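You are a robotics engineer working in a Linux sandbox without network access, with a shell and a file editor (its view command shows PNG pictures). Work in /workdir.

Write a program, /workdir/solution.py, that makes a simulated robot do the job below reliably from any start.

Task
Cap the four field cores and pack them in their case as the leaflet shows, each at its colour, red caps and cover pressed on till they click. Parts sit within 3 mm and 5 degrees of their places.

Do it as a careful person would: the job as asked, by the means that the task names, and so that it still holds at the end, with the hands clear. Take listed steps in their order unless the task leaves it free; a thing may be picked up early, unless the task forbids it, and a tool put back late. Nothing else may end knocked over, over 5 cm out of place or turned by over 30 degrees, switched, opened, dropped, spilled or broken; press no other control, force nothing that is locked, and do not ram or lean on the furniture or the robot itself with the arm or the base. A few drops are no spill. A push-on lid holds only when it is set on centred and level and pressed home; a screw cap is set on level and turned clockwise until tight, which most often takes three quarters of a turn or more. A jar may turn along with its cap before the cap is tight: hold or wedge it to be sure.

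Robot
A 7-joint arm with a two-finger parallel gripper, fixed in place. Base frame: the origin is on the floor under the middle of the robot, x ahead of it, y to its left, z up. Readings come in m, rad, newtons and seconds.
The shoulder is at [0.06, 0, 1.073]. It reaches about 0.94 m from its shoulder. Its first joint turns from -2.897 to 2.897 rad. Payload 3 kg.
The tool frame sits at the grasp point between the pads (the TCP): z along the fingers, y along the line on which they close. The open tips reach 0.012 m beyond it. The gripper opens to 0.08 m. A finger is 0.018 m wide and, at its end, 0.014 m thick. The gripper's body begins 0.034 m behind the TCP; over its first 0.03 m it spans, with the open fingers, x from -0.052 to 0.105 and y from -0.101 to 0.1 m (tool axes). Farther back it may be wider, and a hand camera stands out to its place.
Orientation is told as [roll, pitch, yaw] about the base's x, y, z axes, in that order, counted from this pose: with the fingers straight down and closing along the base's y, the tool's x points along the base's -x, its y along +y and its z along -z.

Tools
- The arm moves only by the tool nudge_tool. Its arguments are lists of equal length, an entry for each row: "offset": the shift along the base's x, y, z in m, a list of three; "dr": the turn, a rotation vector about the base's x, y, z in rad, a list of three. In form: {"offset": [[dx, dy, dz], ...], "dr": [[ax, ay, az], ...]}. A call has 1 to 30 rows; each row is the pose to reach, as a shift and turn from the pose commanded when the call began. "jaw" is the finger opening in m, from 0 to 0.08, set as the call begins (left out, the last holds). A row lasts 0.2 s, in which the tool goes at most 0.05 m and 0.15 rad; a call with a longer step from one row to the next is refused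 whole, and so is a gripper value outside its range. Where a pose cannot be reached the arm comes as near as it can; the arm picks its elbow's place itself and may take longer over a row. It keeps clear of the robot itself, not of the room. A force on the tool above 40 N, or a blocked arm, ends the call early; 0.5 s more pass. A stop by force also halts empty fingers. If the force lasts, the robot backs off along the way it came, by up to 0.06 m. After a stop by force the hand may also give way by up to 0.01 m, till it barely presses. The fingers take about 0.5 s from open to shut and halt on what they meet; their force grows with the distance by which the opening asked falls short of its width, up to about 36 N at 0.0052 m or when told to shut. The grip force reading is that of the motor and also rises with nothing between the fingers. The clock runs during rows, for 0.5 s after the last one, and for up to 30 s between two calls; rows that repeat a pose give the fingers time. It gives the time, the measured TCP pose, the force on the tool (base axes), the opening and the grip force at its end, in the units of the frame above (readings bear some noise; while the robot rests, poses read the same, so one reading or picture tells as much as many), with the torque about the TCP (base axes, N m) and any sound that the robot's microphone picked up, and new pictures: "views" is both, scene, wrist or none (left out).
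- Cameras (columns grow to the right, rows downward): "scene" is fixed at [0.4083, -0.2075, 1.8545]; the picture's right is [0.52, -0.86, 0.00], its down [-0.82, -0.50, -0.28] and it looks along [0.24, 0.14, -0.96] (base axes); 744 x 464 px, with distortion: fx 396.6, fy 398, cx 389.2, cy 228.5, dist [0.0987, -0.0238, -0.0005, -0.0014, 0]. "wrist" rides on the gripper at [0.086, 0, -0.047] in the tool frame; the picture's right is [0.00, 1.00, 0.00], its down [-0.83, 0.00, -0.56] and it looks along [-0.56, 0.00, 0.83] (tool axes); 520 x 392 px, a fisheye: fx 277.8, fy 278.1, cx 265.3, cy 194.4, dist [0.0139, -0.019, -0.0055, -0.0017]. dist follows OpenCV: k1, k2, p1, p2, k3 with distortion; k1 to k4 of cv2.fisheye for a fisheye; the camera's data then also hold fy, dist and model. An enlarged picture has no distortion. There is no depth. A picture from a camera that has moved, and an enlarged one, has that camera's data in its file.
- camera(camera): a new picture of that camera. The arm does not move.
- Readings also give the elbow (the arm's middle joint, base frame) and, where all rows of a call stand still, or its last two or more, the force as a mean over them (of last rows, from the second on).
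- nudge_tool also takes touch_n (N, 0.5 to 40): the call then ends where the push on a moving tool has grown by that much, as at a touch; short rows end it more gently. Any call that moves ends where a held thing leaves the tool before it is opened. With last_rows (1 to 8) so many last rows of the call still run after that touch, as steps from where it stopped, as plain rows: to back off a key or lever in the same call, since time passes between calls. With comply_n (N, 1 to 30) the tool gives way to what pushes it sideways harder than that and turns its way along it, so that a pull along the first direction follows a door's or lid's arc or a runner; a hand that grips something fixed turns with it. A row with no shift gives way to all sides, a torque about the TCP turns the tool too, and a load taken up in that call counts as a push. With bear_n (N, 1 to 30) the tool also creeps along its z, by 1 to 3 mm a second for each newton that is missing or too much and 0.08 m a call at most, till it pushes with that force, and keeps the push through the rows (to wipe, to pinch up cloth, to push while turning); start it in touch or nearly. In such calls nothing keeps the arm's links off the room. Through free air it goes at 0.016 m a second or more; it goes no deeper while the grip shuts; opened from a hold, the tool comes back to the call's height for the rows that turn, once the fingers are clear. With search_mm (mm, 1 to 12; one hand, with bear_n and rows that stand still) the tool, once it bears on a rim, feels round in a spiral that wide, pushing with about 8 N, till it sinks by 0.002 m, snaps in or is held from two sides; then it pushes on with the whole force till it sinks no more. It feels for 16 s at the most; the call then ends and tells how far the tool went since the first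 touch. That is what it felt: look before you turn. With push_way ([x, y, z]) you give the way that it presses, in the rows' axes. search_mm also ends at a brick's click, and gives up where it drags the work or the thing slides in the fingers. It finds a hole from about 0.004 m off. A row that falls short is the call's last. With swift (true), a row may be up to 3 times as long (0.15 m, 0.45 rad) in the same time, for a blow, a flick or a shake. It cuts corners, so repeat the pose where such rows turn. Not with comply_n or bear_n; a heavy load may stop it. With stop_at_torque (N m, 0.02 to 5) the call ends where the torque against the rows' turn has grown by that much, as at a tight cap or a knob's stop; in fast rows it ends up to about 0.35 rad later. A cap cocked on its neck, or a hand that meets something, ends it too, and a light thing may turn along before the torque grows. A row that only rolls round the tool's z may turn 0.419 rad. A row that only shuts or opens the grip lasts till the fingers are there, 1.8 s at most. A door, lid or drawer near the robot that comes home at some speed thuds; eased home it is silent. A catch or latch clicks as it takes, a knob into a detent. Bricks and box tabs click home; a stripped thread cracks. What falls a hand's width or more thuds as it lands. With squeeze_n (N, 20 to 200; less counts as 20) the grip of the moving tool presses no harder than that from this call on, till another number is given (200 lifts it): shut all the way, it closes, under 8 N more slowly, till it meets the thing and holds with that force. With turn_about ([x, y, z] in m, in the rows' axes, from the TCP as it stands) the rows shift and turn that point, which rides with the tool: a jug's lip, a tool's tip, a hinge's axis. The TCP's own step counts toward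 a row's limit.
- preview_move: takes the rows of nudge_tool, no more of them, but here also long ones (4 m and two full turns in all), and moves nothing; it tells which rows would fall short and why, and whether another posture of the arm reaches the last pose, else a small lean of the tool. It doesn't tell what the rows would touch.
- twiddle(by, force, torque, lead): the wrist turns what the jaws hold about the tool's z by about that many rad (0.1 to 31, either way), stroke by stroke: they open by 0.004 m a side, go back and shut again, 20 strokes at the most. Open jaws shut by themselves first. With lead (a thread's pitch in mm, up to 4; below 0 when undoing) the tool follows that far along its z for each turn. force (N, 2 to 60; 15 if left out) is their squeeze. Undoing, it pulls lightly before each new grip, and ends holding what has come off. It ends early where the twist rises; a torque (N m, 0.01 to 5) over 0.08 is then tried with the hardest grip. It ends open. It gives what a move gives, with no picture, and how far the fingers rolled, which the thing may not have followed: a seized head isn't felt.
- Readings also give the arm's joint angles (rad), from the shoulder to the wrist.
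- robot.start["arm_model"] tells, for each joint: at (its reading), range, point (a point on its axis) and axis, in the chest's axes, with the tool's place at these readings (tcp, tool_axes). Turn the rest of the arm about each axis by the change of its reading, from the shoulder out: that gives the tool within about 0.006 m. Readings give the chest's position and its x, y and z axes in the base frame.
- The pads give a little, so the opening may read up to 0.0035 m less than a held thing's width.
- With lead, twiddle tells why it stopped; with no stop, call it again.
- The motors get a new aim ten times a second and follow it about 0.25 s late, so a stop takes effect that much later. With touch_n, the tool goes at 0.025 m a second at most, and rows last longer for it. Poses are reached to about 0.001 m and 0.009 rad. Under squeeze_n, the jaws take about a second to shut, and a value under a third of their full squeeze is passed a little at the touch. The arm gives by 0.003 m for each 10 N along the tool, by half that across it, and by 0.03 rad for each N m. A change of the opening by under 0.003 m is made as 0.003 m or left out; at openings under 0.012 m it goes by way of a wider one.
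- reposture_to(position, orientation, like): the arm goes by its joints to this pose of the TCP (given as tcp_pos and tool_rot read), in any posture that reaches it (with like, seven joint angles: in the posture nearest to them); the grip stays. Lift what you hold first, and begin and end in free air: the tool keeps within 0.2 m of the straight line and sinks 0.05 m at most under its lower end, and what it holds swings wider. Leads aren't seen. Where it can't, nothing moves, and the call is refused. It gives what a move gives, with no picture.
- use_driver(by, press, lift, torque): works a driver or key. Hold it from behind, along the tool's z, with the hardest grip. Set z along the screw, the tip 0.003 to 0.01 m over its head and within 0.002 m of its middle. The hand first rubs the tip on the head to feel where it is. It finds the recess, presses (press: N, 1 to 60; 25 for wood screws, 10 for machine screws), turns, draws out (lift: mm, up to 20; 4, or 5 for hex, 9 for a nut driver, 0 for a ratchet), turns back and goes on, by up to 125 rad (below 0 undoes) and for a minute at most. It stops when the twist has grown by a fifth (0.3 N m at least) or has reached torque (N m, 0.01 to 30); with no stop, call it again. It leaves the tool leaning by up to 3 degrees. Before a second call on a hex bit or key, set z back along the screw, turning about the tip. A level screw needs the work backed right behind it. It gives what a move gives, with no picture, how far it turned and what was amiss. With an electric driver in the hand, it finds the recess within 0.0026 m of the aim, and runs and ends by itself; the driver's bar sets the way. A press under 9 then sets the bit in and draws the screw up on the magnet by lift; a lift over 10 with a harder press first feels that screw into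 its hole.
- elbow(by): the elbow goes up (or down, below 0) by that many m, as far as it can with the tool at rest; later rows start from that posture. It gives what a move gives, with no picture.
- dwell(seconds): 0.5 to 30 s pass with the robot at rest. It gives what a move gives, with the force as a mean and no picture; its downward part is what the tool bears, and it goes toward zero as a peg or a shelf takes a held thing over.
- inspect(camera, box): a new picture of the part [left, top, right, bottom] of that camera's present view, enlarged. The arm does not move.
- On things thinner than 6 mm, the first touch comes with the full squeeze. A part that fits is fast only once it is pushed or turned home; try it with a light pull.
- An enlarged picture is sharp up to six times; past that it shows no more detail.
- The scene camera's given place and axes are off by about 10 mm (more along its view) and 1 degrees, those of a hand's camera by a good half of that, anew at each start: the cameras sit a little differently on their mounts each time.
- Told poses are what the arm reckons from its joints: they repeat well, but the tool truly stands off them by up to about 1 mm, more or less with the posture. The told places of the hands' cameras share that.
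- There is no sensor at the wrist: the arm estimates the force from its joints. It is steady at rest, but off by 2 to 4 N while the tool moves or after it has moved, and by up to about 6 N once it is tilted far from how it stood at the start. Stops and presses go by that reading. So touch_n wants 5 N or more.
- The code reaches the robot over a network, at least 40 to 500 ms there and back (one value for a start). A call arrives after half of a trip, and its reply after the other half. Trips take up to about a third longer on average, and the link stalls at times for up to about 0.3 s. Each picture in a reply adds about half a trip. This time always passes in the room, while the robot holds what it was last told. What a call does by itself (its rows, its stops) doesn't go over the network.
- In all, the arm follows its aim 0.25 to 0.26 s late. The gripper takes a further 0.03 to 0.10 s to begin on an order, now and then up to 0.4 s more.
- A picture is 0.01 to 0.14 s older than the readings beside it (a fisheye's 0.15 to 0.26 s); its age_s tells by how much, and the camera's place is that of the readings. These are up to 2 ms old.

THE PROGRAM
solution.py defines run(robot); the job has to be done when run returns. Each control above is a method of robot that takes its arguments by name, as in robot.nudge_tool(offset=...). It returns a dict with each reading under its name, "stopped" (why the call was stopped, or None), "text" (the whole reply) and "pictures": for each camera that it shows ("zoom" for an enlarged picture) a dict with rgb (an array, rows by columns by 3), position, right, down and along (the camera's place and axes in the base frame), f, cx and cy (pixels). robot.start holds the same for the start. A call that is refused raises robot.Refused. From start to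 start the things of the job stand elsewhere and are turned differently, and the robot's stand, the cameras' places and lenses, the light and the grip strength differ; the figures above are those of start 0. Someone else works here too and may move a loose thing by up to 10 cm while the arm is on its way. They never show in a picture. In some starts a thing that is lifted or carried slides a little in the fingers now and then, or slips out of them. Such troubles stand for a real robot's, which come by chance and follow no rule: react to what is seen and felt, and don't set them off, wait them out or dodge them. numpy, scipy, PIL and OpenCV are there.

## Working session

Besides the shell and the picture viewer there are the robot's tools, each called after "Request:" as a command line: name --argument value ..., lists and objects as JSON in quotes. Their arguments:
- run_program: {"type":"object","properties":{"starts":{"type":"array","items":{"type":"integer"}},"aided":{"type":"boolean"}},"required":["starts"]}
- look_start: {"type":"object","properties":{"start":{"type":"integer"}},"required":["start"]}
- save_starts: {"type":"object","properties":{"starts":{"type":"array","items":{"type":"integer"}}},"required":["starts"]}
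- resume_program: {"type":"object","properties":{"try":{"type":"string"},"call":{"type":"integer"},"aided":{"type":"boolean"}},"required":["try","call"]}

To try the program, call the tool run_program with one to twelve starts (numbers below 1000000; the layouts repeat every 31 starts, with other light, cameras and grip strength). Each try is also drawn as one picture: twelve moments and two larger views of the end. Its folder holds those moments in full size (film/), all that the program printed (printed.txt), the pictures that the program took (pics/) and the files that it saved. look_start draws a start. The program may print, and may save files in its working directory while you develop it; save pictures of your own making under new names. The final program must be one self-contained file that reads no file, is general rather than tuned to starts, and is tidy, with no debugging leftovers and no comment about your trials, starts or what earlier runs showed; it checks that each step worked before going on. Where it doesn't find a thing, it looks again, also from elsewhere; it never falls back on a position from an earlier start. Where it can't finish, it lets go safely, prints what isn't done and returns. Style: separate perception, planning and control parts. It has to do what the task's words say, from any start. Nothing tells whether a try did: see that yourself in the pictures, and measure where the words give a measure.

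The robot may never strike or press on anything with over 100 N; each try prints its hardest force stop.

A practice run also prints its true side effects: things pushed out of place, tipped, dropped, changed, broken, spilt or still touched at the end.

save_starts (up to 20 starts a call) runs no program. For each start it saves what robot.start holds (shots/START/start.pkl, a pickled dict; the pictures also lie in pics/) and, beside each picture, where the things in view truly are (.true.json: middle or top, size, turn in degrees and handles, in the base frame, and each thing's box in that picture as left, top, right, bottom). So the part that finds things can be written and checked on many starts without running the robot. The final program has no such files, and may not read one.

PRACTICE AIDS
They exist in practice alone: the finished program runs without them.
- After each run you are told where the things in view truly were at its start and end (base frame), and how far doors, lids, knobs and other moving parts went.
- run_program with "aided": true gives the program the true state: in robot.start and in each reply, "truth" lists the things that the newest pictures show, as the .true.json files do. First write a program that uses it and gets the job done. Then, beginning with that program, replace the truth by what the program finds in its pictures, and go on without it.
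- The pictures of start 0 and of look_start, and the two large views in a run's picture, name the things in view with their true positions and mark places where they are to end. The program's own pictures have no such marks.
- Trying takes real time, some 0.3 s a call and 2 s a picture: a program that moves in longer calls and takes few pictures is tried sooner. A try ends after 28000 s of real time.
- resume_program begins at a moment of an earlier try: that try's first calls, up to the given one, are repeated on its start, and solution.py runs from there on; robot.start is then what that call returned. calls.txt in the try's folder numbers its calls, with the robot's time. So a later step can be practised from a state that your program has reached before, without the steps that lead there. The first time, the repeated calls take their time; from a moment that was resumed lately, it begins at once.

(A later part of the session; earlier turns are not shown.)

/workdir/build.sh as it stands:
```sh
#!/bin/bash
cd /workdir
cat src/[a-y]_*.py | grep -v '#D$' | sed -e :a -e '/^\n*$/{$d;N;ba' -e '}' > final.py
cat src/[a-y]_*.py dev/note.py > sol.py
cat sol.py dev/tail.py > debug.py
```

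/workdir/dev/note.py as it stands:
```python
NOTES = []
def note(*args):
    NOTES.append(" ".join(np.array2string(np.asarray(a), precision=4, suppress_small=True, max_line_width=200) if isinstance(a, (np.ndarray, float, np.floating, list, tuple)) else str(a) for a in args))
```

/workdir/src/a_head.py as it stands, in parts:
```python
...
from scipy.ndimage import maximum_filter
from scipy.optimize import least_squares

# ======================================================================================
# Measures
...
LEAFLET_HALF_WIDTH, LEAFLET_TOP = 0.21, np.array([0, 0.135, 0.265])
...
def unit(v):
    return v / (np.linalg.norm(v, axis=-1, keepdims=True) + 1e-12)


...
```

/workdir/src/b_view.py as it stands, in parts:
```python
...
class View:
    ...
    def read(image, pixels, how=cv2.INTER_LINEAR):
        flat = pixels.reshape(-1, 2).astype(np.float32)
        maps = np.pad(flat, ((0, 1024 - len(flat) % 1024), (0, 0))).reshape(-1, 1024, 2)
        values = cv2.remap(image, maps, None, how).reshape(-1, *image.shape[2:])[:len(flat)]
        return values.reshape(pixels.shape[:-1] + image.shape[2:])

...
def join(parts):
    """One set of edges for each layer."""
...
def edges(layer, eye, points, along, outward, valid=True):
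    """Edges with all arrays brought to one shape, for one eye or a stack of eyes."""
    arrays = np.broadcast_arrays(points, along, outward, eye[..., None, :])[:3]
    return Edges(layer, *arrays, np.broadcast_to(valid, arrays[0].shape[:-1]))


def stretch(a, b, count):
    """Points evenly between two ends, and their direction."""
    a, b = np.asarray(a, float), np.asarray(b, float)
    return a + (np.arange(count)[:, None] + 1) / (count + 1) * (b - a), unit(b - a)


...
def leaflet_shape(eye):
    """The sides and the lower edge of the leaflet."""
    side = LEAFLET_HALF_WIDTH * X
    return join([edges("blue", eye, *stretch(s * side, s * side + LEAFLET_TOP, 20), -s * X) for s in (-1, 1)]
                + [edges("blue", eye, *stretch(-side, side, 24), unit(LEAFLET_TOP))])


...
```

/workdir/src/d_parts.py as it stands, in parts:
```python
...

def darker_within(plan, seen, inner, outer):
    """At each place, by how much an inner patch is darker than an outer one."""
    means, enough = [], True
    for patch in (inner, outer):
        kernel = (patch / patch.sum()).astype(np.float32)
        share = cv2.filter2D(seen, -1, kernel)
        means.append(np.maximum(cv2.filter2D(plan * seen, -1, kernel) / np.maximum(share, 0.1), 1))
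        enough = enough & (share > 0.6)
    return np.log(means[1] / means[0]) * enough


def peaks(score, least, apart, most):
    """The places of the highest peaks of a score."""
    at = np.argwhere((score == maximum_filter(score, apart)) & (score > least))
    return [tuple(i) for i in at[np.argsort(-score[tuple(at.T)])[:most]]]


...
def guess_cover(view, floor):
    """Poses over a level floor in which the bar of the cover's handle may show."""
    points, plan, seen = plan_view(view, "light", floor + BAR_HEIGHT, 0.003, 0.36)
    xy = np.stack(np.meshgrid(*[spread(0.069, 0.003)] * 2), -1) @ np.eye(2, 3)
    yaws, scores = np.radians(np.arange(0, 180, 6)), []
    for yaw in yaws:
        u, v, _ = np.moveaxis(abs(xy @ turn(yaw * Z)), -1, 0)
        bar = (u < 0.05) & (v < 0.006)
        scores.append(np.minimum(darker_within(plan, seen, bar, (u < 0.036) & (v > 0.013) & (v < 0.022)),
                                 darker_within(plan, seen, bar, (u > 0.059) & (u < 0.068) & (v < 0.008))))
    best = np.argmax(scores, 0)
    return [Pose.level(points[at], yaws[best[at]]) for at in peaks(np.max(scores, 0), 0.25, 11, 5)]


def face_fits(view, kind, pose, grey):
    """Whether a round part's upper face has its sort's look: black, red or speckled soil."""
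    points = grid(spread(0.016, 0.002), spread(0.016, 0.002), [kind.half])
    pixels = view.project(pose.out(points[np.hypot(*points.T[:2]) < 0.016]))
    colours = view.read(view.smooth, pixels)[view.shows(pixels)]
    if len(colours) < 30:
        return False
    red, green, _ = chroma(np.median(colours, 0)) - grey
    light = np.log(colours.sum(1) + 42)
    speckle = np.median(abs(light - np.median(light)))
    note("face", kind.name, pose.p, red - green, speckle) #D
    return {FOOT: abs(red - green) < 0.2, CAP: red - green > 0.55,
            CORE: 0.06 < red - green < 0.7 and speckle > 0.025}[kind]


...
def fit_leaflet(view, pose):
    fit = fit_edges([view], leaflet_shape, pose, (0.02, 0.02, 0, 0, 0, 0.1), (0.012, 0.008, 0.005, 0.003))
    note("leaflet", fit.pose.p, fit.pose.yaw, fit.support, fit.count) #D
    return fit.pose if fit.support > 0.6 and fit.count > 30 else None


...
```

```bash
cd /workdir/dev && python3 -m cProfile -s cumtime t8.py 6 2>&1 | head -32 | cut -c1-130; grep -c confirm /tmp/notes6.txt; grep leaflet /tmp/notes6.txt; cat /tmp/notes*.txt | grep face | python3 -c "
import sys,numpy as np,collections
d=collections.defaultdict(list)
for l in sys.stdin:
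    w=l.split(); d[w[1]].append((float(w[-2]),float(w[-1])))
for k,v in d.items():
    v=np.array(v); print(k,np.histogram(v[:,0],np.arange(-.3,1.5,.1))[0],np.percentile(v[:,1],[0,5,50,95]))
"; grep -h 'confirm cover' /tmp/notes*.txt | awk '{print substr($(NF-1),1,3),substr($NF,1,3)}' | sort | uniq -c | tr '\n' ';'
```

```text
6 11/0 11/0 13/1 13/0 13/0 13/0 13/0 13/0 13/0 35.7 leaf (array([ 4., 94., -1.]), np.float64(0.2))
    cap:3 ore:1(wNone/0,67?) cap:1 ore:1(w1/1,56?) cap:1 ore:2(w2/2,-3?) cap:1 ore:1(w3/3,-1!) cap:1 cap:1 cap:2 cap:1 ver:0(0.5)
         4514147 function calls (4496654 primitive calls) in 36.747 seconds

   Ordered by: cumulative time

   ncalls  tottime  percall  cumtime  percall filename:lineno(function)
    534/1    0.009    0.000   36.756   36.756 {built-in method builtins.exec}
        1    0.002    0.002   36.756   36.756 t8.py:1(<module>)
        9    0.001    0.000   35.743    3.971 sol.py:839(update)
       36    0.003    0.000   35.064    0.974 sol.py:849(detect)
      207    0.224    0.001   25.675    0.124 sol.py:667(darker_within)
      828   25.433    0.031   25.433    0.031 {filter2D}
        3    0.017    0.006   22.898    7.633 sol.py:693(guess_cover)
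       39    0.002    0.000    8.813    0.226 sol.py:851(confirmed)
      382    0.002    0.000    8.671    0.023 sol.py:854(<genexpr>)
      343    0.006    0.000    8.669    0.025 sol.py:727(confirm)
      174    0.007    0.000    6.884    0.040 sol.py:552(fit_near)
      176    0.422    0.002    5.595    0.032 sol.py:509(fit_edges)
      866    0.377    0.000    3.432    0.004 sol.py:470(find_edges)
       27    0.004    0.000    3.350    0.124 sol.py:684(guess_round)
      350    0.138    0.000    2.227    0.006 sol.py:446(contrast)
       72    0.005    0.000    2.126    0.030 __init__.py:1(<module>)
     1283    0.266    0.000    1.441    0.001 sol.py:370(shape)
      123    0.229    0.002    1.409    0.011 sol.py:403(handle_shape)
     8249    0.097    0.000    1.195    0.000 sol.py:277(read)
    10762    0.702    0.000    1.179    0.000 sol.py:253(project)
    10912    0.318    0.000    0.950    0.000 numeric.py:1556(cross)
    649/1    0.005    0.000    0.815    0.815 <frozen importlib._bootstrap>:1349(_find_and_load)
    647/1    0.004    0.000    0.815    0.815 <frozen importlib._bootstrap>:1304(_find_and_load_unlocked)
    620/1    0.003    0.000    0.814    0.814 <frozen importlib._bootstrap>:911(_load_unlocked)
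    507/1    0.002    0.000    0.814    0.814 <frozen importlib._bootstrap_external>:1017(exec_module)
174
leaflet [0.6789 0.6325 0.7406] -0.6402 0.9667 30
leaflet [0.6763 0.6322 0.7406] -0.6419 0.8485 33
core [ 0  0  0  2  0 31 84 38  0  0  0  0  1  0  0  0  0] [0.0131   0.042275 0.06405  0.105075]
red [ 0  0  0  0  1  0  0  0  0  0  4  5 32 41 43 23  3] [0.002    0.003675 0.0083   0.025455]
foot [  0   0   1 175   0   0   0   0   0   0   0   0   1   0   0   0   0] [0.0076  0.01772 0.0397  0.1886 ]
      2 0. 0.1;      1 0.0 0.1;      1 0.1 0.0;      4 0.1 0.1;     11 0.1 0.2;      1 0.1 0.3;      1 0.2 0.0;      5 0.2 0.1;     20 0.2 0.2;      5 0.2 0.3;      1 0.2 0.4;      2 0.3 0.1;     11 0.3 0.2;     18 0.3 0.3;      3 0.3 0.4;      2 0.4 0.2;     11 0.4 0.3;      3 0.4 0.4;      1 0.4 0.5;      1 0.4 0.7;      5 0.5 0.5;      1 0.5 0.6;      1 0.5 0.7;      2 0.5 0.9;      1 0.6 0.5;      1 0.6 0.9;      1 0.6 1.;      1 0.7 0.5;      4 0.7 0.9;      3 0.7 1.;     10 0.8 0.9;     11 0.8 1.;     13 0.9 0.9;     12 0.9 1.;      2 1. 0.9;     15 1. 1.;
```

```bash
cd /workdir && python3 - <<'EOF'
p='src/d_parts.py'; s=open(p).read()
old=s[s.index('def darker_within'):s.index('def peaks')]
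new='''def darker_within(plan, seen, inner, *outers):
    """At each place, by how much an inner patch is darker than the darkest of some outer ones."""
    means, enough = [], True
    for patch in (inner, *outers):
        kernel = (patch / patch.sum()).astype(np.float32)
        total, share = fftconvolve(np.stack([plan * seen, seen]), kernel[None], "same", axes=(1, 2))
        means.append(np.maximum(total / np.maximum(share, 0.1), 1))
        enough = enough & (share > 0.6)
    return np.log(np.min(means[1:], 0) / means[0]) * enough


'''
s=s.replace(old,new)
old=s[s.index('        bar = (u < 0.05)'):s.index('    best = np.argmax(scores, 0)')]
s=s.replace(old,'''        scores.append(darker_within(plan, seen, (u < 0.05) & (v < 0.006),
                                    (u < 0.036) & (v > 0.013) & (v < 0.022),
                                    (u > 0.059) & (u < 0.068) & (v < 0.008)))
''')
s=s.replace('fit.count > 30 else None','fit.count > 35 else None').replace('CAP: red - green > 0.55','CAP: red - green > 0.5')
open(p,'w').write(s)
p='src/b_view.py'; s=open(p).read()
s=s.replace('''    side = LEAFLET_HALF_WIDTH * X
    return join([edges("blue", eye, *stretch(s * side, s * side + LEAFLET_TOP, 20), -s * X) for s in (-1, 1)]
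                + [edges("blue", eye, *stretch(-side, side, 24), unit(LEAFLET_TOP))])
''','''    side, up = LEAFLET_HALF_WIDTH * X, 0.6 * LEAFLET_TOP
    return join([edges("blue", eye, *stretch(s * side, s * side + up, 20), -s * X) for s in (-1, 1)]
                + [edges("blue", eye, *stretch(-side, side, 30), unit(up))])
''').replace('The sides and the lower edge of the leaflet.','The lower edge of the leaflet and the lower part of its sides.')
open(p,'w').write(s)
p='src/a_head.py'; s=open(p).read()
s=s.replace('import least_squares\n','import least_squares\nfrom scipy.signal import fftconvolve\n')
open(p,'w').write(s)
EOF
./build.sh; cd dev; python3 t8.py | grep leaf | cut -c1-100
```

```text
0 12/0 13/0 13/0 13/0 13/0 13/0 13/1 13/0 13/0 7.5 leaf (array([-0., 93.,  1.]), np.float64(0.4))
1 11/0 11/0 13/2 13/0 13/0 13/0 13/1 13/0 13/0 9.5 leaf (array([-3., 95., -1.]), np.float64(-0.6))
3 12/0 13/0 13/1 13/0 13/0 13/0 13/0 13/0 13/0 7.7 leaf (array([ 0., 94., -1.]), np.float64(-0.2))
6 11/0 11/0 13/1 13/0 13/0 13/0 13/0 13/0 13/0 7.2 leaf (array([ 2., 92., -1.]), np.float64(0.3))
8 11/0 13/0 13/1 13/0 13/0 13/0 13/0 13/0 13/0 8.5 leaf (array([ 0., 92.,  0.]), np.float64(0.4))
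11 9/0 11/0 13/0 13/0 13/0 13/0 13/0 13/0 13/0 7.0 leaf (array([-1., 93.,  0.]), np.float64(0.2))
18 12/0 13/0 13/1 13/0 13/0 13/0 13/0 13/0 13/0 9.2 leaf (array([ 1., 92., -1.]), np.float64(-0.1))
23 11/0 11/1 12/1 12/1 12/0 13/0 13/1 13/0 13/0 8.2 leaf (array([ 2., 92., -1.]), np.float64(0.5))
26 11/0 11/0 13/0 13/0 13/0 13/0 13/0 13/0 13/0 8.4 leaf (array([ 2., 93., -0.]), np.float64(0.4))
30 12/0 12/0 13/0 13/0 13/0 13/0 13/0 13/0 13/0 7.4 leaf (array([-3., 94., -0.]), np.float64(0.3))
```

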